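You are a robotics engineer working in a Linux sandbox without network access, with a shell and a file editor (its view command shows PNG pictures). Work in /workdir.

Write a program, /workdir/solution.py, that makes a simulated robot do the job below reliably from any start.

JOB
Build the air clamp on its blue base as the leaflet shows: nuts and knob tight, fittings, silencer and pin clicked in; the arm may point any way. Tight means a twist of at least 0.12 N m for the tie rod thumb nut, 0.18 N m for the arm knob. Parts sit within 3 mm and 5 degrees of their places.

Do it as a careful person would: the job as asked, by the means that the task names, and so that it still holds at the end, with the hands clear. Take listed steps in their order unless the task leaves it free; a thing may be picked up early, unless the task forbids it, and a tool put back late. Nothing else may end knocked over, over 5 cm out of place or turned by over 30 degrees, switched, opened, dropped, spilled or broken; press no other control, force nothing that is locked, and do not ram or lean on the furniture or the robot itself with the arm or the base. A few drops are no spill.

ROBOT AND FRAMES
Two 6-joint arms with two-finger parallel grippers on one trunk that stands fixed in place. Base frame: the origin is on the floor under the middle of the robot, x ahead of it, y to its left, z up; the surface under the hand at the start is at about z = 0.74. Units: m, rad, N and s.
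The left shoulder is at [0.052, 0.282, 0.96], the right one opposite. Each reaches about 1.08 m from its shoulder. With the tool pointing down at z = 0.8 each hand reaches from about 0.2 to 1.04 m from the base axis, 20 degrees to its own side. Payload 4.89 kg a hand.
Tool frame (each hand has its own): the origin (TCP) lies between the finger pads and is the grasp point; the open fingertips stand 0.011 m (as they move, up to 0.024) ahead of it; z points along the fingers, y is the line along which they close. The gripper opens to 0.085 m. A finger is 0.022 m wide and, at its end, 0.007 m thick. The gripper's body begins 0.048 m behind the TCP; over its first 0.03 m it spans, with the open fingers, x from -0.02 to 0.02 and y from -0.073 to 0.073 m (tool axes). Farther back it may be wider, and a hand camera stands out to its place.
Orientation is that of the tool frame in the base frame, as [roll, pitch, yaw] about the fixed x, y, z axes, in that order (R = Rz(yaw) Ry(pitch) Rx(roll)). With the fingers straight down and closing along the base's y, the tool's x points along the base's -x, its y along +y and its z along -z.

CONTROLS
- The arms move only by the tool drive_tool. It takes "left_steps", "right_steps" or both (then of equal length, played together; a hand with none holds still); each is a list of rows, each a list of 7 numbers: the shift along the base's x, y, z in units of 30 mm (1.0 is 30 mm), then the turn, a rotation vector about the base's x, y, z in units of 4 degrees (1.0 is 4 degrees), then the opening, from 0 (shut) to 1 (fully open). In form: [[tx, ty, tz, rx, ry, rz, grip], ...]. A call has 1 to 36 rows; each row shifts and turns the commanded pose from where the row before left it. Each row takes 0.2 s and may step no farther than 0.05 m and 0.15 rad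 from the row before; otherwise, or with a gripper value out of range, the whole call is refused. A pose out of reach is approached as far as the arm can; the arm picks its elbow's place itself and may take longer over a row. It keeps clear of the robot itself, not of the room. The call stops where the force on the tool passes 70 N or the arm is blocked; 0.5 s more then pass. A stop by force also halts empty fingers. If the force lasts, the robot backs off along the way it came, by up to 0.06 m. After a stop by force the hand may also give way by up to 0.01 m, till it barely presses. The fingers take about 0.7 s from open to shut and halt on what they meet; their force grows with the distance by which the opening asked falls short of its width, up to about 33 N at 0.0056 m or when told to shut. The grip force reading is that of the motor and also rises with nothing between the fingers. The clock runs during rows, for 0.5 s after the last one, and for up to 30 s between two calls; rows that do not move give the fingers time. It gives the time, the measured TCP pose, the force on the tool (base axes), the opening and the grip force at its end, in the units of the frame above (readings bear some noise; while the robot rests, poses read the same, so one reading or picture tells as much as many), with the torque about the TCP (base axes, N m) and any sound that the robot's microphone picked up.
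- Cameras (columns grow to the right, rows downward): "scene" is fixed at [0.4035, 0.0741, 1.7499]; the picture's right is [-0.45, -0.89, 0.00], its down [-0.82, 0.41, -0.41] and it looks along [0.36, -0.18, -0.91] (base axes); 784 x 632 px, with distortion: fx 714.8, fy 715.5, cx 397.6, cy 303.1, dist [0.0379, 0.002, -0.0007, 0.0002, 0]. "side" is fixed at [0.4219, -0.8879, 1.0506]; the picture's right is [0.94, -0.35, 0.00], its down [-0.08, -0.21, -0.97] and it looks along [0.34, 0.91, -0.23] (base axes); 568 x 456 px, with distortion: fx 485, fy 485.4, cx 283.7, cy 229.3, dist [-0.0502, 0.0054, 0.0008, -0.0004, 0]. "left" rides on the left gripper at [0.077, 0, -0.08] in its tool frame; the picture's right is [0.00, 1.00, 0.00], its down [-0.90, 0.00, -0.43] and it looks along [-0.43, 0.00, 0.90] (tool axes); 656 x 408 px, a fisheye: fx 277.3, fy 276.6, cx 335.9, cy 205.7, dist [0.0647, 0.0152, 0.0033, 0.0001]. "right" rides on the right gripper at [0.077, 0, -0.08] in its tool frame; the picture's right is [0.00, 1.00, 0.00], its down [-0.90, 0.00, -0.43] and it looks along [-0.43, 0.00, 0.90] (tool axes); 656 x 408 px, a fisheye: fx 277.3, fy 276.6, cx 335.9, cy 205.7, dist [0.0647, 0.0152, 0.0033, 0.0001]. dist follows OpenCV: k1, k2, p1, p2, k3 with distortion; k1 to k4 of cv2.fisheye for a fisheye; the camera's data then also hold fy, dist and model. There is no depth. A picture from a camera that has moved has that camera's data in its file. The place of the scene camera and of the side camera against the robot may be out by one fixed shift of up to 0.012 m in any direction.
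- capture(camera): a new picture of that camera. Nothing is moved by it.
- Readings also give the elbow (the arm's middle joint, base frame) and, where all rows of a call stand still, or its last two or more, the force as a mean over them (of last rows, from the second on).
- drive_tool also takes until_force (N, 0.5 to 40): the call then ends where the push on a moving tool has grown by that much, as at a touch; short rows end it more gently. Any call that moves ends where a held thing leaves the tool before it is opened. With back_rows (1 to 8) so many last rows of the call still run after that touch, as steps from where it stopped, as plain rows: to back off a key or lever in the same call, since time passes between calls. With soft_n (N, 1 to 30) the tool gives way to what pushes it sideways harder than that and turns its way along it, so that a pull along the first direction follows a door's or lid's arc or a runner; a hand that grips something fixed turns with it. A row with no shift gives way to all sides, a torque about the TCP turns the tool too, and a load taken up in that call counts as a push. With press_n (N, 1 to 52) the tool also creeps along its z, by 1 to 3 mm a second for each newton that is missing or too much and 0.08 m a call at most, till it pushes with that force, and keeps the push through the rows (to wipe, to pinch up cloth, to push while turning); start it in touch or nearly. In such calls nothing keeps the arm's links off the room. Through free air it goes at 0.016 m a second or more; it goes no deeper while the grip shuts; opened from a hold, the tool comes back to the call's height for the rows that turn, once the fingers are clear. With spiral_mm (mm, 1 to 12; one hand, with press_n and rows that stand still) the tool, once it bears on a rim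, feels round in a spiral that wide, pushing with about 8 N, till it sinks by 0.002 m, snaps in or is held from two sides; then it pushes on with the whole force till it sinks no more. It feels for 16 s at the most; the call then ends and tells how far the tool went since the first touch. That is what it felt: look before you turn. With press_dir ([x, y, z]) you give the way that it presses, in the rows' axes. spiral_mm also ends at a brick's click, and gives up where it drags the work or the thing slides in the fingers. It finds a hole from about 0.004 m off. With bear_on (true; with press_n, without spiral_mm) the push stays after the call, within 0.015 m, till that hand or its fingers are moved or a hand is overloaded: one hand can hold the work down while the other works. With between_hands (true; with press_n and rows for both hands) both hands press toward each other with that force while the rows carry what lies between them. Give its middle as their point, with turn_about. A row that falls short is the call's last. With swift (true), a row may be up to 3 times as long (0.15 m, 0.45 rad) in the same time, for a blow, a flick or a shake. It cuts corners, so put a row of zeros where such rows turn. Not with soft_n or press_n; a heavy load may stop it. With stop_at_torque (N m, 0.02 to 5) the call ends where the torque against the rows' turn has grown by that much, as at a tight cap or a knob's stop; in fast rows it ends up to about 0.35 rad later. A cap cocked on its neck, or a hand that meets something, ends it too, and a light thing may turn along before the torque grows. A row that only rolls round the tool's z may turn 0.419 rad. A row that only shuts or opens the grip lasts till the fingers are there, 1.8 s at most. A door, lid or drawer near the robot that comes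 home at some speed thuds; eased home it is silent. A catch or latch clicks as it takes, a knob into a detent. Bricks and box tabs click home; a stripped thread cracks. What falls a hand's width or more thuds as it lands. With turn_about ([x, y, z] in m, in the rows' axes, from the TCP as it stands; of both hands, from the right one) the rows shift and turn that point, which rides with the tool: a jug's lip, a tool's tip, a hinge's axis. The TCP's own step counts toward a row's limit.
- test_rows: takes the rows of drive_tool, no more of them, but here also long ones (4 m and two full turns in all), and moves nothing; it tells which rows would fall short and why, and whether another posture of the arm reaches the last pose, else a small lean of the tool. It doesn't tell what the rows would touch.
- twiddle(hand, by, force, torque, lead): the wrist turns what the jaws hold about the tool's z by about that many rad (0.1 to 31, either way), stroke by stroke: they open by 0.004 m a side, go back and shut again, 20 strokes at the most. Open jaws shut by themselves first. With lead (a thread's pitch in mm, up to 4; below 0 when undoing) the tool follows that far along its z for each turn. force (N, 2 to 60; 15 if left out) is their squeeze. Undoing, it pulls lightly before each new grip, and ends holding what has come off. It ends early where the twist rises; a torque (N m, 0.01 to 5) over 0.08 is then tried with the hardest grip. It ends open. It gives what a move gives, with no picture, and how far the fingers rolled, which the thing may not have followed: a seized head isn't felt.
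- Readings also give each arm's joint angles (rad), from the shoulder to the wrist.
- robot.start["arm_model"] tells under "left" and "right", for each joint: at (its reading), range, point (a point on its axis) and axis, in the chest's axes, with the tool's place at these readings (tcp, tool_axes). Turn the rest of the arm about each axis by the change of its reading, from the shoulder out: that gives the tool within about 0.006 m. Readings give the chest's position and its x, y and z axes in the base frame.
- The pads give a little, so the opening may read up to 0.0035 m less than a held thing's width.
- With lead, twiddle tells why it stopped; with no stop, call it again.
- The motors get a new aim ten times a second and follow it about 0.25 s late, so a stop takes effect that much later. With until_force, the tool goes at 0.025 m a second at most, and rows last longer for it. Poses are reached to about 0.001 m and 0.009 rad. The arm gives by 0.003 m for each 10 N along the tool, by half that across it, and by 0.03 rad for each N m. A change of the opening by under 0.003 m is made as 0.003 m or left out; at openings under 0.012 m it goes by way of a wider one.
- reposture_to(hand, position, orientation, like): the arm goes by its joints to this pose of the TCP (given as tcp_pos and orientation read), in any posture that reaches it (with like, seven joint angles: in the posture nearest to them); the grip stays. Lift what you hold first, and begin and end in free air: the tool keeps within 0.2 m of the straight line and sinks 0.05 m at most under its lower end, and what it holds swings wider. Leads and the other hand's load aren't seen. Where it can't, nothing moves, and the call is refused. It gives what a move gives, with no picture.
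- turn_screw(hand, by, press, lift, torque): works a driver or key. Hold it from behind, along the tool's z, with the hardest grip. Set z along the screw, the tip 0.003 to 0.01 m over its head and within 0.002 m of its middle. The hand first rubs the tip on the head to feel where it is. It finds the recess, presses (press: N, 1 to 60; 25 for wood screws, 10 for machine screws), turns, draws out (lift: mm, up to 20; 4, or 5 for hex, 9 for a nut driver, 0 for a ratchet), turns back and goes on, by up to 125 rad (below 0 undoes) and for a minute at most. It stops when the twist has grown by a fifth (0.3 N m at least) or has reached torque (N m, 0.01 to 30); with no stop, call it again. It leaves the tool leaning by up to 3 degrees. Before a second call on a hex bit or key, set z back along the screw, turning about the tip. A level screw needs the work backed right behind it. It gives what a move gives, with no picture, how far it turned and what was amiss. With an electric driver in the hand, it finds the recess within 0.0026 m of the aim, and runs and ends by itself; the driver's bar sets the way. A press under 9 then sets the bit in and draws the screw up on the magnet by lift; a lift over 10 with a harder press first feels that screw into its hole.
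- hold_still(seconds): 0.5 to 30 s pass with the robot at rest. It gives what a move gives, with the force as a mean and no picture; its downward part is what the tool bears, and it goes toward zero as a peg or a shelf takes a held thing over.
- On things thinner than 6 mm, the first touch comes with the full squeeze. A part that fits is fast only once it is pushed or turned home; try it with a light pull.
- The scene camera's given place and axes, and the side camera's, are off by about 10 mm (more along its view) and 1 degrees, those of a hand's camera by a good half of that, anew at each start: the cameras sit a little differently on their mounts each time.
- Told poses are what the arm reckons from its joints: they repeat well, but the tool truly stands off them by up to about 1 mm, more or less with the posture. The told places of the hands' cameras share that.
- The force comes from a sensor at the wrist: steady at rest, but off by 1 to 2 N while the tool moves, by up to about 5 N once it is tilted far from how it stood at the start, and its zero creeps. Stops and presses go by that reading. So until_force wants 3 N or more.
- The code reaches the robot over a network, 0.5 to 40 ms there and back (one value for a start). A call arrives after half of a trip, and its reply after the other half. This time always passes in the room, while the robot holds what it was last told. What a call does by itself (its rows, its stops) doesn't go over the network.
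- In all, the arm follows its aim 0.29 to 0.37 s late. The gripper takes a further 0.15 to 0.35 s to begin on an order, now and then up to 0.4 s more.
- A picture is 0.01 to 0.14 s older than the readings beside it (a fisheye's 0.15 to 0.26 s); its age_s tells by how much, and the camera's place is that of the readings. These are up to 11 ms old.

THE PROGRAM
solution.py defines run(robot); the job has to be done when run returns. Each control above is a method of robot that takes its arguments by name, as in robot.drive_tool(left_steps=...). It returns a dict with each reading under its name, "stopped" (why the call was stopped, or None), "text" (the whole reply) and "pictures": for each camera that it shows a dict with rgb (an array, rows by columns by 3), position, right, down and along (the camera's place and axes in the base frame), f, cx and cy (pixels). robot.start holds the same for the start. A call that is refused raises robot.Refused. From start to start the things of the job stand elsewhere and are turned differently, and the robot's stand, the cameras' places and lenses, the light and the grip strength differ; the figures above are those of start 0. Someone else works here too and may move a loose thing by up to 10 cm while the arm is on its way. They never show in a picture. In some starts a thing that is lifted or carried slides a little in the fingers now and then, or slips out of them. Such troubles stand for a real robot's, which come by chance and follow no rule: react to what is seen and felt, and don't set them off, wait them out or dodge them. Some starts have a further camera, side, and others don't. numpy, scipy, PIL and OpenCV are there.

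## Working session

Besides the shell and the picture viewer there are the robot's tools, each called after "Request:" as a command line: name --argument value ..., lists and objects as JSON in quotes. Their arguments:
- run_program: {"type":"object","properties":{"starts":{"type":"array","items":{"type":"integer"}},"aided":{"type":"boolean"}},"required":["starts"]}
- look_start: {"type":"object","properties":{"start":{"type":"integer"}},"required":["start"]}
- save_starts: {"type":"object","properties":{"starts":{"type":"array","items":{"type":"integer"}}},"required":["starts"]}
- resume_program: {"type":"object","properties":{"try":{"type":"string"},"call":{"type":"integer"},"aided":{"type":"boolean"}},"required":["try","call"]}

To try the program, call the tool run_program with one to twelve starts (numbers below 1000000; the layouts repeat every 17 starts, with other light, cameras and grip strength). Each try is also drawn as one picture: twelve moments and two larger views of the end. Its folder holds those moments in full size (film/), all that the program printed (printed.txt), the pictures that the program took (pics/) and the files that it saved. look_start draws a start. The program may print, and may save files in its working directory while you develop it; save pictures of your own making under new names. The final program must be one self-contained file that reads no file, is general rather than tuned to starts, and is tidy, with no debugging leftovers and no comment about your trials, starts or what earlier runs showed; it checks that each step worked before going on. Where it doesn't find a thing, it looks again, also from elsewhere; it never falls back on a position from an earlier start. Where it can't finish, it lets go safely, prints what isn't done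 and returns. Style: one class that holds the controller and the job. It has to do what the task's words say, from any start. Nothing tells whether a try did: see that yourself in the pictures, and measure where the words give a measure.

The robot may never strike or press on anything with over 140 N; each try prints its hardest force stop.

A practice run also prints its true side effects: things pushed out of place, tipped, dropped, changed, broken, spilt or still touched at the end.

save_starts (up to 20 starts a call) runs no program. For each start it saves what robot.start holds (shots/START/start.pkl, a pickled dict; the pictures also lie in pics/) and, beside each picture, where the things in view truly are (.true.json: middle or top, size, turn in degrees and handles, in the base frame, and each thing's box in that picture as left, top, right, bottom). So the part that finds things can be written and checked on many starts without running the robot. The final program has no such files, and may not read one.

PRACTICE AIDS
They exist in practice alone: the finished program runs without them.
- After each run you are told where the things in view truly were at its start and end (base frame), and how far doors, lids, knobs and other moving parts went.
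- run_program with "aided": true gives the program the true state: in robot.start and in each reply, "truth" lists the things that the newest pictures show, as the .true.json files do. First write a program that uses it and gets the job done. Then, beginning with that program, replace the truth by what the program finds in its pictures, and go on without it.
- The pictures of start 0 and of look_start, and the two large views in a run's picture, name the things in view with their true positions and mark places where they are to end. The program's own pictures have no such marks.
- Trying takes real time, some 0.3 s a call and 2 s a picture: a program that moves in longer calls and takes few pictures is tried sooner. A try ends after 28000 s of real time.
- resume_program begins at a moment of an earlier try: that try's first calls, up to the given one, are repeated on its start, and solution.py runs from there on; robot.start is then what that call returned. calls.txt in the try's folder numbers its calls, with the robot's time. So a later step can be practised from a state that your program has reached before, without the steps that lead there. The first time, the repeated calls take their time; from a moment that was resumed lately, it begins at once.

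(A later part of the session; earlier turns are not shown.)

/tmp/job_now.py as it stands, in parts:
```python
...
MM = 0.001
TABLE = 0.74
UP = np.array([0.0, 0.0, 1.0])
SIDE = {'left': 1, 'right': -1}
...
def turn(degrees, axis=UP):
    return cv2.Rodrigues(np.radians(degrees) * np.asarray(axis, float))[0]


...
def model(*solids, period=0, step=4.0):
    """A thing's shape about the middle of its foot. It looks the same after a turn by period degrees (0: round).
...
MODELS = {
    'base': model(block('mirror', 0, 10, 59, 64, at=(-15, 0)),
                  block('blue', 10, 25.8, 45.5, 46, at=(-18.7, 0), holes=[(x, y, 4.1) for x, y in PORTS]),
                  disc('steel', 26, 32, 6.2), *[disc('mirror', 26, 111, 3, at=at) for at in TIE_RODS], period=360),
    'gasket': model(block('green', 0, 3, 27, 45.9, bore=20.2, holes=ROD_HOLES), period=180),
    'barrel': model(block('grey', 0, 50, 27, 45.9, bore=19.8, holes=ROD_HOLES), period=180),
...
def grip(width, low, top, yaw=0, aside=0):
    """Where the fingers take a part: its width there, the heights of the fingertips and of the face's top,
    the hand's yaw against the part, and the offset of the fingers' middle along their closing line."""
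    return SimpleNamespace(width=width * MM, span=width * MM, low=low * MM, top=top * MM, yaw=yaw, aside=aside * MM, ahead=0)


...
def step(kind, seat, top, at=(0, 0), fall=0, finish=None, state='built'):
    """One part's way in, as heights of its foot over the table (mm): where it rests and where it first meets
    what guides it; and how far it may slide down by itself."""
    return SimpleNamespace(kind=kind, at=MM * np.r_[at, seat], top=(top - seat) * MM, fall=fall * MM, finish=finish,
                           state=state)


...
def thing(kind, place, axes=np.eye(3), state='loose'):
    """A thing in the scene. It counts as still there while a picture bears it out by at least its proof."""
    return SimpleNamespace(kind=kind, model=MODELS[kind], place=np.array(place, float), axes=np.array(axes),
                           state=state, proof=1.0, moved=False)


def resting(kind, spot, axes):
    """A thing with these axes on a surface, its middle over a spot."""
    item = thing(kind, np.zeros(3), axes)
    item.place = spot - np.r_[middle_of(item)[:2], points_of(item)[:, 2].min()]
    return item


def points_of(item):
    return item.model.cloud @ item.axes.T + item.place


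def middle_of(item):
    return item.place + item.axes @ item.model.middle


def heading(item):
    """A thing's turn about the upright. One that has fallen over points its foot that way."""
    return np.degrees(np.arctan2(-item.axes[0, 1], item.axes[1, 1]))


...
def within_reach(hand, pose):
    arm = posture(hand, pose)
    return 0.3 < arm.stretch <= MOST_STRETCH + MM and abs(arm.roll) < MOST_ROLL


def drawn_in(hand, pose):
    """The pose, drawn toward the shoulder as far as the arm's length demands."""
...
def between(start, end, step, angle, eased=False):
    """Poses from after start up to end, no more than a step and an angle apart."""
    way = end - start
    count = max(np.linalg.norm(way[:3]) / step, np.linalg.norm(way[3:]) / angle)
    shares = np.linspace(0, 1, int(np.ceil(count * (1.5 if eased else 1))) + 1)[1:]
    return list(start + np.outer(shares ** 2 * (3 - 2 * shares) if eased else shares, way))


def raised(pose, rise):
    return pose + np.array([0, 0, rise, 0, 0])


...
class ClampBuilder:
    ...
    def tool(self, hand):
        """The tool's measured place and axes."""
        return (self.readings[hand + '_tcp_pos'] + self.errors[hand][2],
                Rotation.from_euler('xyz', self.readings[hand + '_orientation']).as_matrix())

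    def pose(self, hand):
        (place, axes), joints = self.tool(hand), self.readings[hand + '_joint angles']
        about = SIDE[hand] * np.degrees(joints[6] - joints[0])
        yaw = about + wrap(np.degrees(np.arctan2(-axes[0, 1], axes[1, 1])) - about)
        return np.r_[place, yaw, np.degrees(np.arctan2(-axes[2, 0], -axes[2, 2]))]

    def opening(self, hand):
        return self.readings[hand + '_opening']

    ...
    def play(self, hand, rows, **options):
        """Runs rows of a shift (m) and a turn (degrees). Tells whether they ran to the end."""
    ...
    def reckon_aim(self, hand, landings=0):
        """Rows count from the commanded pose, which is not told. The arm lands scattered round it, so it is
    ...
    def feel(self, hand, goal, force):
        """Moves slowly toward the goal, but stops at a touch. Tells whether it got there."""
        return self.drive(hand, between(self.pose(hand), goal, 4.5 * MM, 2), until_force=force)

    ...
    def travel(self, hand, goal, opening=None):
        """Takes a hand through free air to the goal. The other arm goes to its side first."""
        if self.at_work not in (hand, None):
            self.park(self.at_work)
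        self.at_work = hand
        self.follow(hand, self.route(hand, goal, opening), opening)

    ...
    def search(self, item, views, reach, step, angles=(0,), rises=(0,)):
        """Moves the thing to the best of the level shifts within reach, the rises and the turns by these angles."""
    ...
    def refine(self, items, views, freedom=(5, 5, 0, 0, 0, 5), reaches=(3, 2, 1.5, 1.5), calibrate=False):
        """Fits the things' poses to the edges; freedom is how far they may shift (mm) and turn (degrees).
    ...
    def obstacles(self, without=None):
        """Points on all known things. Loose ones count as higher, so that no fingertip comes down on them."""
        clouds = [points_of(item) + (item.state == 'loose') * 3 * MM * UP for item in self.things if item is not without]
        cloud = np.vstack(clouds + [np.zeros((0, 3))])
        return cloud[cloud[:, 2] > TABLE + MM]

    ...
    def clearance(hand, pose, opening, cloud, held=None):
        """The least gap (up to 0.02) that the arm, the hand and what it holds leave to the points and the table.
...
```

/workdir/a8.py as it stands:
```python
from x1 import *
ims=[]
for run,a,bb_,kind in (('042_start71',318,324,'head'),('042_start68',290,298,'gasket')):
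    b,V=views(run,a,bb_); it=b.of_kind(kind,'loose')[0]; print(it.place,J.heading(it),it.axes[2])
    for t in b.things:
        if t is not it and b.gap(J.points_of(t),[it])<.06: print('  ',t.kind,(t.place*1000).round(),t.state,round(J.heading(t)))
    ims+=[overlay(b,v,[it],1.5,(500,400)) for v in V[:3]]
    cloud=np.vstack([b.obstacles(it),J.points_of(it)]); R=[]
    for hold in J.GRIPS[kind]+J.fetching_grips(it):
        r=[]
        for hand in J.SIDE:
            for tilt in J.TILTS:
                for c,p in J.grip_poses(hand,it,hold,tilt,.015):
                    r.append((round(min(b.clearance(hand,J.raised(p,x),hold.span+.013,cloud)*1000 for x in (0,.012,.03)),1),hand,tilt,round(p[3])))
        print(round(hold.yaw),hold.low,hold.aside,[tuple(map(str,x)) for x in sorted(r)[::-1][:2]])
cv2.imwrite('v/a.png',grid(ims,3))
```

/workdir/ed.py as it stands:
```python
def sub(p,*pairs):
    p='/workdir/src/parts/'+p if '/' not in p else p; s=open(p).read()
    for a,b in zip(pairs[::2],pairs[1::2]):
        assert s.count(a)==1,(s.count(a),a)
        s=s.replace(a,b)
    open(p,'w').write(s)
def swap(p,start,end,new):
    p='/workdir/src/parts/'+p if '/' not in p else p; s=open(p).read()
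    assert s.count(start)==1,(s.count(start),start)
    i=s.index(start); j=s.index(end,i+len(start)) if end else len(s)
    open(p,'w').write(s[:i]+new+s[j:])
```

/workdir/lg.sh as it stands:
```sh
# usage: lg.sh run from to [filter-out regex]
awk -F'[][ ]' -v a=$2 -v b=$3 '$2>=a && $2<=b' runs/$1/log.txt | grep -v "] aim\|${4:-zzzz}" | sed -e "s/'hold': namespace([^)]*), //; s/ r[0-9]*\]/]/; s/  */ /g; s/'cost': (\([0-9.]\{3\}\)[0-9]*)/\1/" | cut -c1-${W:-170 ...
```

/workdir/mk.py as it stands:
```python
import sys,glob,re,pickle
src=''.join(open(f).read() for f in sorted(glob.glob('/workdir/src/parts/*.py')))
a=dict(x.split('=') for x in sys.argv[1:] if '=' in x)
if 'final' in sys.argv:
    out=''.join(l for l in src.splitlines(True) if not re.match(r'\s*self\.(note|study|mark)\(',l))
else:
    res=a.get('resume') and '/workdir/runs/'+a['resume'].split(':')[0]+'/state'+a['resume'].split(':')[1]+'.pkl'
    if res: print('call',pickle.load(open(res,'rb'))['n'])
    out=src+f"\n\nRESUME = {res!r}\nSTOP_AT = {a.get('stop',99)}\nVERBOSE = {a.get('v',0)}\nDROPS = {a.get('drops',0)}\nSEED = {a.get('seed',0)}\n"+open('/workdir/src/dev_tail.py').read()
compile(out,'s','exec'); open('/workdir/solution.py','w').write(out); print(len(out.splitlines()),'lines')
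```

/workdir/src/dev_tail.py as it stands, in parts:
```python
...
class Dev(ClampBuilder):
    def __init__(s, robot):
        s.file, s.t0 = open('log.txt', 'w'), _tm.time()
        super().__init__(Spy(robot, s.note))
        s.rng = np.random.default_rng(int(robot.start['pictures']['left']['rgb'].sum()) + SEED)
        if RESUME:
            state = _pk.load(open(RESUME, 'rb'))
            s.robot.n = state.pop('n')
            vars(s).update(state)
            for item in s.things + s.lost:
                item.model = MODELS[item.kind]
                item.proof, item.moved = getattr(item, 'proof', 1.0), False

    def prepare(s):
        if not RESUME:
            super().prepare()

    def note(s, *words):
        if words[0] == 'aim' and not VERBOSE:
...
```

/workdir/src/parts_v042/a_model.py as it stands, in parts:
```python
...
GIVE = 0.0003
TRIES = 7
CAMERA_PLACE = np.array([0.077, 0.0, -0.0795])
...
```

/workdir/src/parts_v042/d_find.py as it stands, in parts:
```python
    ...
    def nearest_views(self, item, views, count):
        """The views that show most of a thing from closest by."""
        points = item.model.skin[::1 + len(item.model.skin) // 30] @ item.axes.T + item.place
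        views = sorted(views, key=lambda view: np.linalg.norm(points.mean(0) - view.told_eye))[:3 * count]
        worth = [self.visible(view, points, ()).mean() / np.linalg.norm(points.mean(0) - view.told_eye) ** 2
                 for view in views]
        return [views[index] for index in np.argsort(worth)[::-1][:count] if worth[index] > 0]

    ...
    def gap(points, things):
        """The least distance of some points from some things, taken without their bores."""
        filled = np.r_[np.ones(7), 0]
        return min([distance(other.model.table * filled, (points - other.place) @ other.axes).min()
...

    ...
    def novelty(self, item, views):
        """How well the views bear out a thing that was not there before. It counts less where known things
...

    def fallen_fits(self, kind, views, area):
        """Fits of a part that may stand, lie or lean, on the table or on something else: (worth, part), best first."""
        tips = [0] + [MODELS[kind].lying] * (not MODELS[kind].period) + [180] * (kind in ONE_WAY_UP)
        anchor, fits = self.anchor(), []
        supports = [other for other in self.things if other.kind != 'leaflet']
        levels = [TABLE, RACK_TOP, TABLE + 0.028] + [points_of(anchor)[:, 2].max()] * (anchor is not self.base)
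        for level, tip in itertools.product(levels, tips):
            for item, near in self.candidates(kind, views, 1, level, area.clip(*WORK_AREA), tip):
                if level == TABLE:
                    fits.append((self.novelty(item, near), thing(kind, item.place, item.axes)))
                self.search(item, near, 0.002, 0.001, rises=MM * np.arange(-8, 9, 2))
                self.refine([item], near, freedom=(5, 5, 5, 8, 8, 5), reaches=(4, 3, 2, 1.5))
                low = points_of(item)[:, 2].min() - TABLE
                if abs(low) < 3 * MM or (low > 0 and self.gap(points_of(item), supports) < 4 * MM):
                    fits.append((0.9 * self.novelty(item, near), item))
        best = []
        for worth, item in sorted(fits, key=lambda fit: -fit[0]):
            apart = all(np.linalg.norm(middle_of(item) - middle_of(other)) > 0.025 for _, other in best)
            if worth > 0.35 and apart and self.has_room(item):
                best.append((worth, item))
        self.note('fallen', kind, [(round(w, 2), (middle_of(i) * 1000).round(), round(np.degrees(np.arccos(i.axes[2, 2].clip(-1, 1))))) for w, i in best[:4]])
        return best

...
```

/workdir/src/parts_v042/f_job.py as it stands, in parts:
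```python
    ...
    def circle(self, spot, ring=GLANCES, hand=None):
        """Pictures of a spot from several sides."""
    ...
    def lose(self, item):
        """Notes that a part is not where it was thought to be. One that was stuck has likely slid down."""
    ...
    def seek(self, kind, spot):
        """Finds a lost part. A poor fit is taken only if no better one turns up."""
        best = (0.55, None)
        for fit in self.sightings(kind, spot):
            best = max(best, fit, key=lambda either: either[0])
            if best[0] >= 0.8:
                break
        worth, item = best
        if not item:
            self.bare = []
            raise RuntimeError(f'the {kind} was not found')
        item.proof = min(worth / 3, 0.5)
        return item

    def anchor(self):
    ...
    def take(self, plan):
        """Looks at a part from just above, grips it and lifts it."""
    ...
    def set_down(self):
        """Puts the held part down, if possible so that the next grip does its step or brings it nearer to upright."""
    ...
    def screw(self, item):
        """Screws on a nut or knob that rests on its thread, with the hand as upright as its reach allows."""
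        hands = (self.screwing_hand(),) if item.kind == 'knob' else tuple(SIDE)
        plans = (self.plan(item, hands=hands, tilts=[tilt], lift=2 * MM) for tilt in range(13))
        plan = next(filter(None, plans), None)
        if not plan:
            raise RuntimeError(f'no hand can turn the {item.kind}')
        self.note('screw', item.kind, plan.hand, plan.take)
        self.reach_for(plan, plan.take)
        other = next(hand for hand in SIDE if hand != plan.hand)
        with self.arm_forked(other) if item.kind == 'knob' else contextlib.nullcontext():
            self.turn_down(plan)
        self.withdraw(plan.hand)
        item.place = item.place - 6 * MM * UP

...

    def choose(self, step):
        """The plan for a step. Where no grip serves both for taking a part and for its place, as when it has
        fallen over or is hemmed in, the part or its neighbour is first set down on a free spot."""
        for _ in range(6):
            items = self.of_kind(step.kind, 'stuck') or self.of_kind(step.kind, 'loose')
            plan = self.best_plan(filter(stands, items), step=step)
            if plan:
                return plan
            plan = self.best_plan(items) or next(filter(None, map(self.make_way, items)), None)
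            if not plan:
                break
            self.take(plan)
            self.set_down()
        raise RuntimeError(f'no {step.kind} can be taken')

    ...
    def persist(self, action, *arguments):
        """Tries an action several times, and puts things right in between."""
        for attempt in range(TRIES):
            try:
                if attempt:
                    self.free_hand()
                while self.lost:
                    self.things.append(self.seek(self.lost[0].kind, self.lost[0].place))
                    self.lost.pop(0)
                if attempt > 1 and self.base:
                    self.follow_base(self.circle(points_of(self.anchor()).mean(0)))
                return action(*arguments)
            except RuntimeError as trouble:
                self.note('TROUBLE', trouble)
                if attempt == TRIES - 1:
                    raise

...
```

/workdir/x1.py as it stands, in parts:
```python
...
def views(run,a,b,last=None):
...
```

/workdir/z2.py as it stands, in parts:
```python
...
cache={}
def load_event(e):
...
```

View /workdir/v/a.png

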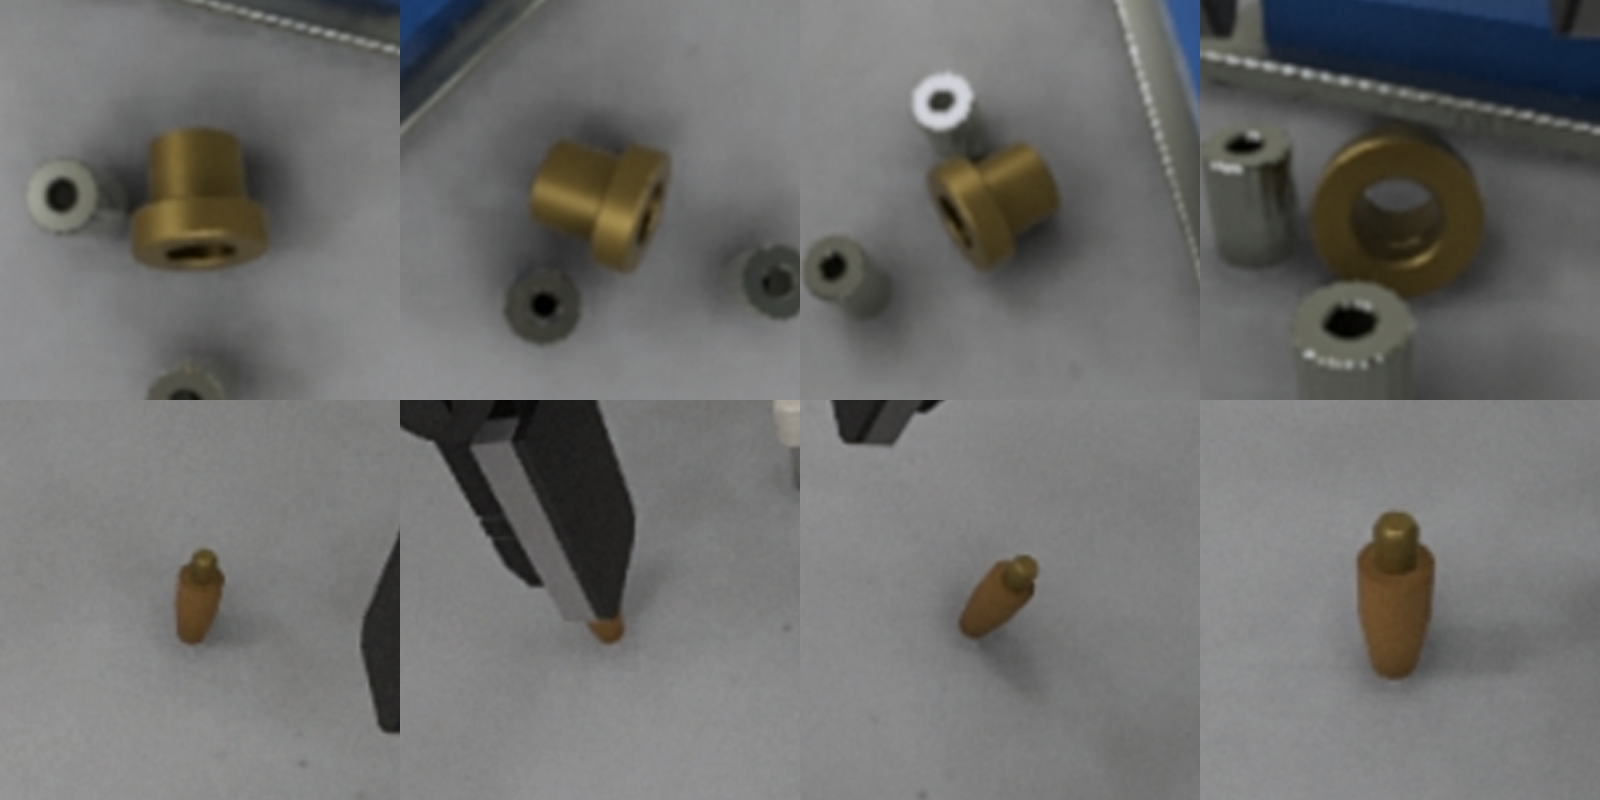

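```bash
cd /workdir && python - <<'E'
from ed import *
sub('f_job.py','''                    self.things.append(self.seek(self.lost[0].kind, self.lost[0].place))
                    self.lost.pop(0)
''','''                    self.seek(self.lost[0].kind, self.lost[0].place)
                    self.lost.pop(0)
''','''        item.proof = min(worth / 3, 0.5)
        return item
''','''        item.proof = min(worth / 3, 0.5)
        self.things.append(item)
''')
E
sed -i "s/(('042_start71',318,324,'head'),/(('042_start71',205,293,'head'),/; s/b,V=views(run,a,bb_); it/b,V=views(run,a,bb_); V=V[-4:] if kind=='head' else V; it/" a8.py; python a8.py
```

```text
[0.776 0.096 0.762] -13.533291390729692 [0.079 0.029 0.996]
   base [864.  40. 740.] fixed 0
   gasket [864.  40. 766.] built 0
   buffer ring [864.  40. 766.] built 0
   piston ring [864.  40. 788.] inside 0
   piston rod [864.  40. 774.] inside 0
   barrel [864.  40. 769.] built 0
   pin [766. 132. 740.] loose 0
   nut [703.  33. 740.] loose 0
   gasket [864.  40. 819.] built 0
90 0.002 0.0 [('6.1', 'left', '-52', '76'), ('6.1', 'left', '-58', '76')]
78 0.002 0.0 [('4.6', 'right', '42', '64'), ('4.6', 'left', '42', '64')]
102 0.002 0.0 [('6.4', 'left', '30', '-92'), ('6.0', 'left', '34', '-92')]
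65 0.002 0.0 [('5.2', 'right', '30', '51'), ('5.2', 'left', '30', '51')]
115 0.002 0.0 [('5.6', 'right', '7', '-79'), ('5.6', 'right', '5', '-79')]
90 0.013000000000000001 0.0 [('6.7', 'left', '-52', '76'), ('6.7', 'left', '-58', '76')]
[0.88  0.076 0.752] -10.476349772371066 [-0.369  0.046  0.928]
   base [864. -60. 740.] fixed 0
   gasket [864. -60. 766.] built 0
   head [853. 108. 740.] loose -8
   barrel [864. -60. 769.] built 0
90 -0.005 0.0 [('-1.8', 'left', '34', '-100'), ('-1.8', 'left', '-34', '80')]
0 -0.005 0.0314 [('-3.4', 'right', '-46', '170'), ('-3.4', 'right', '-52', '170')]
0 -0.005 -0.0314 [('-3.4', 'right', '46', '-10'), ('-3.4', 'left', '46', '-10')]
78 -0.005 0.0 [('-2.1', 'left', '34', '-112'), ('-2.1', 'left', '-34', '68')]
102 -0.005 0.0 [('-2.2', 'left', '38', '-88'), ('-2.2', 'left', '-40', '92')]
65 -0.005 0.0 [('-0.2', 'left', '7', '-125'), ('-0.3', 'left', '10', '-125')]
115 -0.005 0.0 [('-0.2', 'left', '-5', '-75'), ('-0.6', 'left', '14', '-75')]
90 -0.002 0.0 [('-2.0', 'right', '-22', '-100'), ('-2.0', 'left', '-16', '-100')]
```

View /workdir/v/a.png

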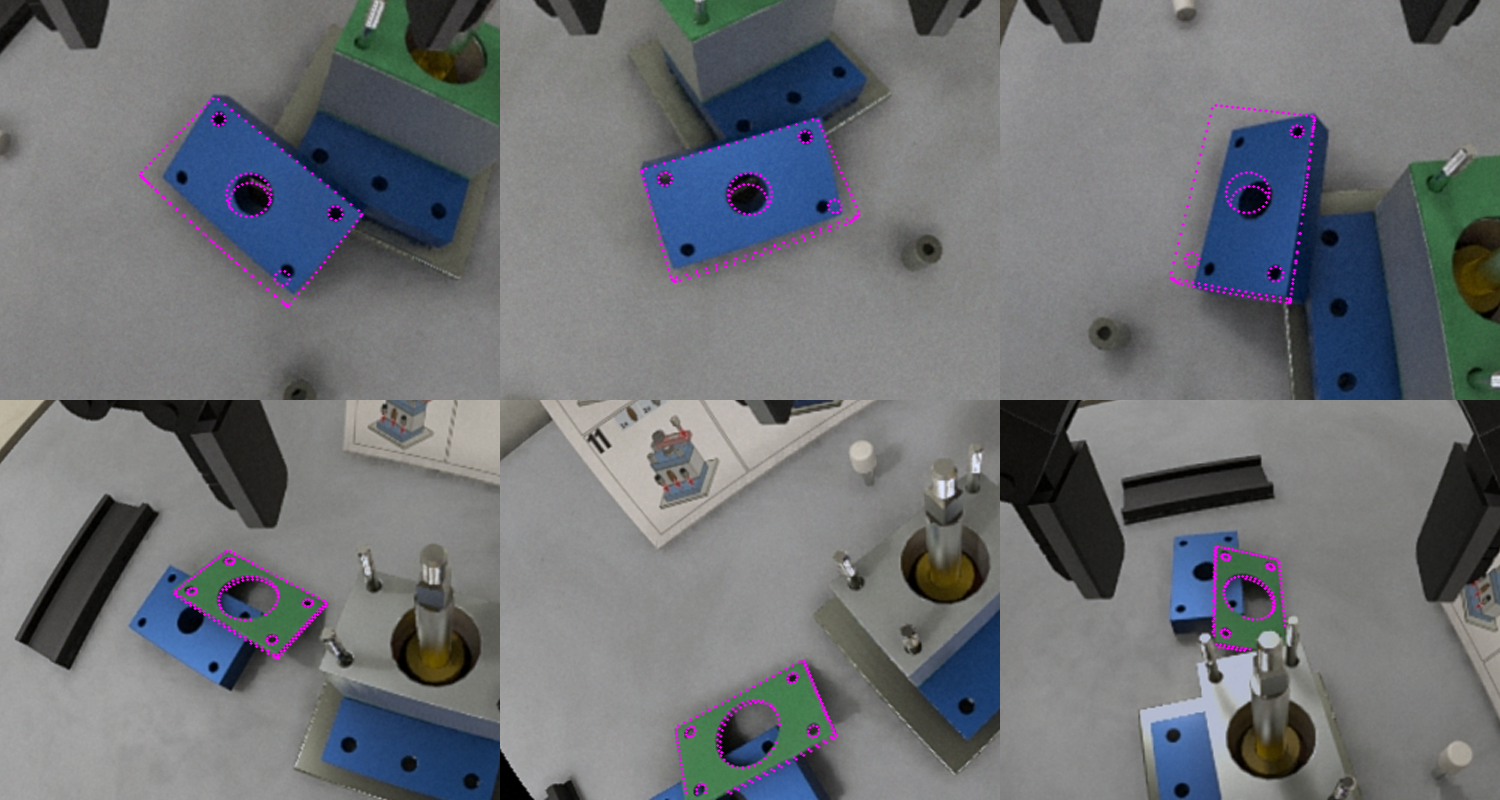

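```bash
cd /workdir && python - <<'E'
from ed import *
sub('f_job.py','''    def choose(self, step):
''','''    def drag_clear(self, item):
        """Presses the shut fingertips on a part that no grip fits, and drags it toward open table."""
        points, others = points_of(item), self.obstacles(item)
        tops = [np.r_[spot[:2], points[cdist([spot[:2]], points[:, :2])[0] < 0.012, 2].max()] for spot in points[::15]]
        tops.sort(key=lambda top: np.linalg.norm((top - middle_of(item))[:2]))
        ways = sorted(MM * circle(0, 0, 0, 40, 20)[:, :3],
                      key=lambda way: 0.2 * way[0] - min(cdist(points[::5] + way, others).min(), 0.025))
        for top in tops[::1 + len(tops) // 12]:
            plan = self.plan(thing('wiper', top - 5 * MM * UP), holds=[grip(0, 7.5, 8)])
            for way in ways[:3] if plan else ():
                path = between(plan.take, plan.take + np.r_[way, 0, 0], 2 * MM, 2)
                if all(within_reach(plan.hand, pose) and self.clearance(plan.hand, pose, 0, others) > MM for pose in path):
                    self.note('drag', item.kind, plan.hand, plan.take, way)
                    self.travel(plan.hand, drawn_in(plan.hand, raised(plan.take, 0.02)), 0)
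                    self.feel(plan.hand, raised(plan.take, -0.015), 3)
                    self.play(plan.hand, [np.r_[way / len(path), 0, 0, 0]] * len(path), press_n=4, press_dir=[0, 0, -1])
                    self.note('dragged', self.pose(plan.hand), self.readings[plan.hand + '_ft_force'])
                    return self.lose(item)

    def choose(self, step):
''','''            if not plan:
                break
            self.take(plan)
            self.set_down()
        raise RuntimeError(f'no {step.kind} can be taken')
''','''            if not plan:
                self.drag_clear(items[0])
                break
            self.take(plan)
            self.set_down()
        raise RuntimeError(f'no {step.kind} can be taken')
''')
E
python mk.py resume=042_start68:6 stop=8
```

```text
call 275
1932 lines
```

Request:
resume_program --try "042_start68" --call 275 --aided true

```text
start 68: the program crashed; ended at 659 s after 0 calls; force stops 0; side effects: none; picture: runs/043_start68/film.png
truly, at the start (base frame, m): cylinder gasket middle [0.825, 0.247, 0.755], turned -92.0 degrees; cylinder gasket middle [0.903, 0.245, 0.755], turned -90.0 degrees; buffer ring middle [0.736, 0.09, 0.744], turned -37.0 degrees; buffer ring middle [0.63, 0.153, 0.744], turned 147.0 degrees; cylinder barrel middle [0.958, 0.075, 0.765], turned 2.0 degrees; piston rod middle [0.707, 0.227, 0.8], turned -149.0 degrees; piston ring middle [0.705, 0.35, 0.744], turned -165.0 degrees; cylinder head middle [0.853, 0.108, 0.749], turned -98.0 degrees; rod bush middle [0.664, -0.24, 0.752], turned 20.0 degrees; rod wiper middle [0.987, -0.031, 0.744], turned -34.0 degrees; clamp arm middle [0.797, -0.211, 0.747], turned -179.0 degrees; tie rod thumb nut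 middle [0.931, -0.275, 0.751], turned 171.0 degrees; tie rod thumb nut middle [0.631, -0.3, 0.751], turned 36.0 degrees; tie rod thumb nut middle [0.886, -0.211, 0.751], turned 114.0 degrees; tie rod thumb nut middle [0.663, -0.033, 0.751], turned 170.0 degrees; arm knob middle [0.804, -0.463, 0.749], turned 21.0 degrees
truly, at the end (base frame, m): cylinder gasket middle [0.865, -0.06, 0.767], turned 90.0 degrees; cylinder gasket middle [0.88, 0.075, 0.756], turned -100.0 degrees; buffer ring middle [0.864, -0.06, 0.77], turned -11.0 degrees; buffer ring middle [0.864, -0.06, 0.8], turned 112.0 degrees; cylinder barrel middle [0.864, -0.06, 0.794], turned -90.0 degrees; piston rod middle [0.864, -0.06, 0.834], turned -178.0 degrees; piston ring middle [0.864, -0.06, 0.792], turned 89.0 degrees; cylinder head middle [0.853, 0.108, 0.749], turned -98.0 degrees; rod bush middle [0.664, -0.24, 0.752], turned 20.0 degrees; rod wiper middle [0.987, -0.031, 0.744], turned -34.0 degrees; clamp arm middle [0.797, -0.211, 0.747], turned -179.0 degrees; tie rod thumb nut middle [0.931, -0.275, 0.751], turned 171.0 degrees; tie rod thumb nut middle [0.631, -0.3, 0.751], turned 36.0 degrees; tie rod thumb nut middle [0.886, -0.211, 0.751], turned 114.0 degrees; tie rod thumb nut middle [0.663, -0.033, 0.751], turned 170.0 degrees; arm knob middle [0.804, -0.463, 0.749], turned 21.0 degrees
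Traceback (most recent call last):
  File "solution.py", line 1924, in run
    dev = Dev(robot)
  File "solution.py", line 1848, in __init__
    s.rng = np.random.default_rng(int(robot.start['pictures']['left']['rgb'].sum()) + SEED)
                                      ~~~~~~~~~~~~~~~~~~~~~~~^^^^^^^^
KeyError: 'left'
```

```bash
cd /workdir && sed -i "s/int(robot.start\['pictures'\]\['left'\]\['rgb'\].sum()) + SEED/sum(int(p['rgb'].sum()) for p in robot.start['pictures'].values()) + SEED/" src/dev_tail.py && python mk.py resume=042_start68:6 stop=8
```

```text
call 275
1932 lines
```

Request:
resume_program --try "042_start68" --call 275 --aided true

```text
start 68: the program ran to its end; ended at 844 s after 72 calls; force stops 0; side effects: none; picture: runs/044_start68/film.png
truly, at the start (base frame, m): cylinder gasket middle [0.825, 0.247, 0.755], turned -92.0 degrees; cylinder gasket middle [0.903, 0.245, 0.755], turned -90.0 degrees; buffer ring middle [0.736, 0.09, 0.744], turned -37.0 degrees; buffer ring middle [0.63, 0.153, 0.744], turned 147.0 degrees; cylinder barrel middle [0.958, 0.075, 0.765], turned 2.0 degrees; piston rod middle [0.707, 0.227, 0.8], turned -149.0 degrees; piston ring middle [0.705, 0.35, 0.744], turned -165.0 degrees; cylinder head middle [0.853, 0.108, 0.749], turned -98.0 degrees; rod bush middle [0.664, -0.24, 0.752], turned 20.0 degrees; rod wiper middle [0.987, -0.031, 0.744], turned -34.0 degrees; clamp arm middle [0.797, -0.211, 0.747], turned -179.0 degrees; tie rod thumb nut middle [0.931, -0.275, 0.751], turned 171.0 degrees; tie rod thumb nut middle [0.631, -0.3, 0.751], turned 36.0 degrees; tie rod thumb nut middle [0.886, -0.211, 0.751], turned 114.0 degrees; tie rod thumb nut middle [0.663, -0.033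, 0.751], turned 170.0 degrees; arm knob middle [0.804, -0.463, 0.749], turned 21.0 degrees
truly, at the end (base frame, m): cylinder gasket middle [0.865, -0.06, 0.767], turned 90.0 degrees; cylinder gasket middle [0.864, -0.06, 0.82], turned -90.0 degrees; cylinder barrel middle [0.864, -0.06, 0.794], turned -90.0 degrees; piston rod middle [0.864, -0.06, 0.834], turned -178.0 degrees; cylinder head middle [0.864, -0.06, 0.831], turned -90.0 degrees; rod bush middle [0.664, -0.24, 0.752], turned 20.0 degrees; rod wiper middle [0.72, -0.074, 0.744], turned 116.0 degrees; clamp arm middle [0.797, -0.211, 0.747], turned -179.0 degrees; tie rod thumb nut middle [0.931, -0.275, 0.751], turned 171.0 degrees; tie rod thumb nut middle [0.631, -0.3, 0.751], turned 36.0 degrees; tie rod thumb nut middle [0.886, -0.211, 0.751], turned 114.0 degrees; tie rod thumb nut middle [0.663, -0.033, 0.751], turned 170.0 degrees; arm knob middle [0.804, -0.463, 0.749], turned 21.0 degrees; pressure pin middle [0.968, -0.083, 0.76], turned -155.0 degrees; air fitting middle [0.724, -0.31, 0.776], turned -90.0 degrees; air fitting middle [0.724, -0.35, 0.776], turned -90.0 degrees
6 293 TROUBLE no gasket can be taken
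stopped at 8
calls 347 real 158 cpu 36
```

```bash
cd /workdir && W=230 ./lg.sh 044_start68 280 325 "truth-est\|slide"
```

```text
[281 679s] gripped wiper 23.70 23.80
[283 681s] set down wiper [ 0.723 -0.074 0.767 14.97 -28. ] [0. 0. 1.] 0
[288 699s] drag gasket left [ 0.866 0.087 0.792 -45. 0. ] [ 0.039 -0.01 0. ]
[292 722s] dragged [ 0.904 0.077 0.778 -45.011 0.115] [0.4, 0.1, 0.3]
[293 722s] LOST gasket [0.88 0.076 0.752] [([0.865, -0.06, 0.767], 90.0, 0), ([0.898, 0.07, 0.751], -103.0, 21)]
[293 722s] TROUBLE no gasket can be taken
[301 738s] confirm head 2.73 [0.038 0.197 0. ] -7.92
[301 738s] fallen gasket [((1.25), ([900., 70., 754.]), 9)]
[307 763s] fallen gasket [((1.32), ([900., 70., 754.]), 9)]
[307 763s] plan gasket [0.899 0.07 0.752] 4.00 left take [ 0.906 0.1 0.771 -12.848 0. ] put None 0 aside 0.03
[309 774s] confirm gasket 1.25 [-0.152 0.036 0. ] -13.12
[312 781s] gripped gasket 27.90 29.00
[314 782s] set down gasket [ 0.717 0.132 0.758 -0.03 9. ] [0. 0. 1.] 5.12
[318 792s] plan gasket [0.72 0.1 0.74] 3.05 left take [ 0.72 0.103 0.762 -90.03 30. ] put [ 0.864 -0.057 0.837 -90.03 30. ] 18.13 aside 0.00
[320 797s] confirm gasket 3.07 [-0.543 -0.604 0. ] 0.27
[323 803s] gripped gasket 54.00 54.00
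```

```bash
cd /workdir && python - <<'E'
from ed import *
sub('f_job.py','np.r_[way, 0, 0], 2 * MM, 2)','np.r_[way, 0, 0], 1.3 * MM, 2)','press_n=4, press_dir','press_n=6, press_dir')
sub('d_find.py','''    def fallen_fits(self, kind, views, area):
''','''    def leaning_fit(self, item, views):
        """The best fit near that of a flat part, taken to lean with one edge on the table."""
        spot, near, fits = np.r_[middle_of(item)[:2], TABLE], self.nearest_views(item, views, 5), []
        for angle, axis in itertools.product((-40, -28, -16, 16, 28, 40), turn(heading(item)).T[:2]):
            twin = resting(item.kind, spot, turn(angle, axis) @ turn(heading(item)))
            fits.append((self.search(twin, near, 0.014, 0.002, (-4, 0, 4) if item.model.period else (0,)), twin))
        twin = max(fits, key=lambda fit: fit[0])[1]
        self.refine([twin], near, freedom=(5, 5, 3, 8, 8, 5), reaches=(4, 3, 2, 1.5))
        return 0.9 * self.novelty(twin, near) * (self.gap(points_of(twin), self.things) < 4 * MM), twin

    def fallen_fits(self, kind, views, area):
''','''        best = []
        for worth, item in sorted(fits''','''        if MODELS[kind].height < MODELS[kind].radius:
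            fits += [self.leaning_fit(item, views) for _, item in sorted(fits, key=lambda fit: -fit[0])[:3]]
        best = []
        for worth, item in sorted(fits''')
E
cat > a9.py <<'E'
from z2 import *
for run,a,c,kind,tr in (('042_start68',96,103,'gasket',[881,76,756,28]),('042_start68',104,109,'gasket',0),('042_start71',206,211,'head',[782,93,763,36]),('042_start71',245,250,'head',0),('042_start71',285,290,'head',0),('044_start68',294,301,'gasket',[898,70,751,21])):
    if run[:3]=='044': b,V=x1.views(run,a,c); b.bare=cache['042_start68'] if '042_start68' in cache else []
    else: b,V=load_event(dict(run=run,N=[a,c]))
    t=time.time(); fits=b.fallen_fits(kind,V,np.array([[.7,-.06],[1.02,.25]]))
    print(run,a,tr,[(round(float(w),2),(J.middle_of(i)*1000).round(),round(np.degrees(np.arccos(i.axes[2,2])))) for w,i in fits],round(time.time()-t))
E
(python a9.py > /tmp/o0 2>&1 & timeout 550 python z2.py "gasket,head,arm,buffer ring,piston ring,wiper" > /tmp/o1; wait); cat /tmp/o0 /tmp/o1 | cut -c1-200
```

```text
042_start68 96 [881, 76, 756, 28] [(2.31, array([882.,  76., 755.]), 28)] 10
042_start68 104 0 [(2.24, array([881.,  76., 756.]), 28)] 8
042_start71 206 [782, 93, 763, 36] [(2.56, array([783.,  94., 762.]), 36)] 5
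042_start71 245 0 [(2.54, array([783.,  94., 763.]), 36)] 5
042_start71 285 0 [(2.53, array([783.,  94., 763.]), 36)] 5
044_start68 294 [898, 70, 751, 21] [(2.41, array([899.,  70., 751.]), 21)] 10
0 6s10 buffer ring  6s true 2.72   false 
1 6s11 buffer ring  5s true 2.99   false 
2 6s12 piston ring  7s true 2.90   false 
6 6s14 gasket  7s true 0.86 [([903, 245, 755], 0)]  false 
10 7s11 buffer ring  3s true 0.00 [([767, 336, 744], 0)]  false 
11 7s11 buffer ring  4s true 0.00 [([767, 336, 744], 0)]  false 
12 7s11 buffer ring  5s true 0.00 [([767, 336, 744], 0)]  false 
13 7s11 buffer ring  4s true 0.00 [([767, 336, 744], 0)]  false 
14 7s11 buffer ring  5s true 0.00 [([767, 336, 744], 0)]  false 
15 7s11 buffer ring  3s true 0.00 [([767, 336, 744], 0)]  false 
16 7s12 wiper  8s true 2.63   false 
21 7s18 head  7s true 2.92   false 
30 8s27 head  3s true 2.97   false 
31 8s28 buffer ring  3s true 3.09   false 
59 9s32 piston ring  5s true 3.05   false 
60 9s32 gasket  8s true 1.52   false 
61 9s32 head  7s true 3.03   false 
64 9s33 buffer ring  4s true 3.10   false 
65 9s33 buffer ring  4s true 3.01   false 
66 9s33 gasket  9s true 2.70   false 
67 9s33 buffer ring  4s true 3.12   false 
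68 9s33 gasket  11s true 2.62   false 
69 9s33 gasket  13s true 2.99   false 
70 9s33 head  8s true 2.97   false 
71 9s33 wiper  6s true 2.76   false [(np.float64(0.99), [735, -309, 781], 88)]
76 9s34 buffer ring  4s true 2.97   false 
82 9s35 buffer ring  1s true 1.09   false 
83 9s35 piston ring  6s true 3.00   false 
84 9s35 head  6s true 2.98   false 
85 9s35 wiper  5s true 1.29   false 
94 9s35 arm  22s true 2.73   false 
95 9s35 arm  23s true 2.69   false 
100 9s36 buffer ring  4s true 2.85   false 
101 9s36 gasket  12s true 2.78   false 
114 9s37 buffer ring  6s true 3.05   false 
115 9s37 head  4s true 1.05  OUT false 
121 9s38 buffer ring  5s true 3.03   false 
122 9s38 head  9s true 2.88   false 
138 9s39 buffer ring  6s true 3.10   false 
145 9s40 gasket  10s true 2.82   false 
146 9s40 piston ring  8s true 2.57   false 
147 9s40 piston ring  7s true 2.98   false 
148 9s40 piston ring  10s true 2.90   false 
149 9s40 buffer ring  5s true 2.13   false 
154 9s41 buffer ring  5s true 3.04   false 
156 9s41 head  7s true 2.53   false 
157 9s41 wiper  9s true 2.77   false 
158 9s41 arm  25s true 2.65   false 
```

```bash
cd /workdir && python - <<'E'
from ed import *
sub('/workdir/src/dev_tail.py','''                item.proof, item.moved = getattr(item, 'proof', 1.0), False
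''','''                item.proof, item.moved = getattr(item, 'proof', 1.0), False
            for hand in SIDE:
                if np.linalg.norm(s.tool(hand)[0] - s.aims[hand].place) > 0.005:
                    s.reckon_aim(hand)
                    s.asked[hand] = min(s.opening(hand), 0.085)
                    s.at_work = hand if abs(s.tool(hand)[0][1]) < 0.55 else s.at_work
''')
E
python mk.py resume=042_start71:7 stop=9; sed -n 203,206p runs/042_start71/calls.txt
```

```text
call 194
1949 lines
203 459.8 s drive_tool
204 461.7 s drive_tool
205 461.7 s capture
206 463.0 s drive_tool
```

Request:
resume_program --try "042_start71" --call 204 --aided true

```text
start 71: the program ran to its end; ended at 697 s after 93 calls; force stops 0; side effects: none; picture: runs/045_start71/film.png
truly, at the start (base frame, m): cylinder gasket middle [0.815, 0.345, 0.755], turned -90.0 degrees; cylinder gasket middle [0.902, 0.34, 0.755], turned -92.0 degrees; buffer ring middle [0.69, 0.363, 0.744], turned -178.0 degrees; buffer ring middle [0.979, 0.41, 0.744], turned -80.0 degrees; cylinder barrel middle [0.943, 0.207, 0.765], turned -169.0 degrees; piston rod middle [0.698, -0.062, 0.8], turned 105.0 degrees; piston ring middle [0.674, 0.25, 0.744], turned 157.0 degrees; cylinder head middle [0.695, 0.137, 0.749], turned -85.0 degrees; rod bush middle [0.843, -0.12, 0.752], turned -52.0 degrees; rod wiper middle [0.657, -0.22, 0.744], turned -26.0 degrees; clamp arm middle [0.891, -0.266, 0.747], turned -147.0 degrees; tie rod thumb nut middle [0.627, -0.045, 0.751], turned -135.0 degrees; tie rod thumb nut middle [0.741, -0.358, 0.751], turned -100.0 degrees; tie rod thumb nut middle [0.703, 0.032, 0.751], turned -167.0 degrees; tie rod thumb nut middle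 [1.06, -0.235, 0.751], turned -107.0 degrees; arm knob middle [0.665, -0.283, 0.749], turned 58.0 degrees
truly, at the end (base frame, m): cylinder gasket middle [0.864, 0.04, 0.82], turned 90.0 degrees; cylinder gasket middle [0.864, 0.04, 0.767], turned 90.0 degrees; buffer ring middle [0.864, 0.039, 0.77], turned 107.0 degrees; buffer ring middle [0.864, 0.04, 0.8], turned -87.0 degrees; cylinder barrel middle [0.864, 0.04, 0.794], turned 90.0 degrees; piston rod middle [0.864, 0.04, 0.834], turned 120.0 degrees; piston ring middle [0.864, 0.04, 0.792], turned 142.0 degrees; cylinder head middle [0.864, 0.04, 0.831], turned -90.0 degrees; rod bush middle [0.864, 0.04, 0.836], turned -37.0 degrees; rod wiper middle [0.657, -0.22, 0.744], turned -26.0 degrees; clamp arm middle [0.891, -0.266, 0.747], turned -147.0 degrees; tie rod thumb nut middle [0.627, -0.045, 0.751], turned -135.0 degrees; tie rod thumb nut middle [0.741, -0.358, 0.751], turned -100.0 degrees; tie rod thumb nut middle [0.703, 0.032, 0.751], turned -167.0 degrees; tie rod thumb nut middle [1.06, -0.235, 0.751], turned -107.0 degrees; arm knob middle [0.665, -0.283, 0.749], turned 58.0 degrees
7 197 TROUBLE the head is not where it was
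7 224 TROUBLE the fingers missed the head
7 244 TROUBLE the fingers missed the head
stopped at 9
calls 287 real 220 cpu 54
```

```bash
cd /workdir && W=230 ./lg.sh 045_start71 195 275 "truth-est\|slide"
```

```text
[196 465s] confirm head -0.00 [ 4.696 1.418 -0. ] 4.99
[197 465s] LOST head [0.695 0.138 0.74 ] [([0.782, 0.093, 0.763], -105.0, 36)]
[197 465s] TROUBLE the head is not where it was
[205 482s] confirm pin 0.01 [ 1.544 3.595 -0. ] -0.00
[206 482s] LOST pin [0.766 0.132 0.74 ] []
[206 482s] fallen head [((2.49), ([783., 94., 763.]), 37)]
[212 504s] confirm head 2.72 [-0.096 0.031 -0. ] -14.51
[212 504s] fallen pin [((0.93), ([737., 257., 746.]), 89)]
[218 527s] fallen pin [((0.99), ([737., 256., 746.]), 84)]
[218 527s] plan head [0.788 0.092 0.756] 14.57 left take [ 0.782 0.101 0.78 -92.514 38. ] put None 0 aside 0.00
[220 542s] confirm head 2.92 [-0.035 0.206 -0. ] -14.94
[223 548s] CALL drive_tool stopped in row 2 (left hand): the held thing left the tool; the commanded pose is now the measured one None
[223 548s] gripped head 19.10 54.00
[224 548s] LOST head [0.788 0.093 0.756] [([0.766, 0.096, 0.755], -97.0, 11)]
[224 548s] TROUBLE the fingers missed the head
[232 567s] fallen head [((2.59), ([766., 97., 754.]), 12)]
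[238 586s] follow barrel 3 [-0.145 0.474 0. ] 0.18 0.96
[238 586s] plan head [0.768 0.096 0.746] 12.83 left take [ 0.765 0.099 0.781 -97.523 30. ] put None 0 aside 0.00
[240 594s] confirm head 3.11 [ 0.478 -0.147 -0. ] -7.47
[243 599s] gripped head 16.50 54.00
[244 599s] LOST head [0.769 0.096 0.746] [([0.747, 0.097, 0.749], -98.0, 0)]
[244 599s] TROUBLE the fingers missed the head
[252 617s] fallen head [((2.97), ([747., 98., 749.]), 0)]
[258 638s] follow barrel 3 [-0.334 0.51 -0. ] 0.16 0.87
[258 638s] plan head [0.747 0.098 0.74 ] 3.57 right take [ 0.747 0.093 0.765 81.776 26. ] put [ 0.864 0.036 0.847 90.013 26. ] 8.80 aside 0.00
[261 652s] confirm head 3.24 [0.016 0.48 0. ] -8.33
[264 658s] gripped head 54.10 54.00
[270 669s] touch head [0.336 0.276 8.099] [-0.9, -0.5, -1.9] 8.80
[273 672s] follow head 1 [ 0.191 0.609 -0. ] 0.02 2.59
[273 672s] seated head 1.50 3.14
[273 672s] === STEP 8 bush MB 156
[273 672s] plan bush [ 0.843 -0.12 0.74 ] 1.59 right take [ 0.843 -0.12 0.782 14.99 10. ] put [ 0.865 0.04 0.866 30.013 10. ] 0 aside 0.00
[275 678s] confirm bush 2.85 [-0.224 0.003 -0. ] -0.01
```

```bash
cd /workdir && sed -i 's/^TRIES = 7/TRIES = 10/' src/parts/a_model.py && sed -i "s/^DROP_W = .*/DROP_W = {'nut': 1.1, 'gasket': 1.3, 'buffer ring': 0.4, 'wiper': 0.6, 'piston ring': 0.6, 'barrel': 0.7, 'arm': 1.5, 'knob': 1.6, 'pin': 1.6, 'piston rod': 1.4, 'bush': 1.3}/" src/dev_tail.py && python mk.py drops=0.16 seed=5
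```

```text
1949 lines
```

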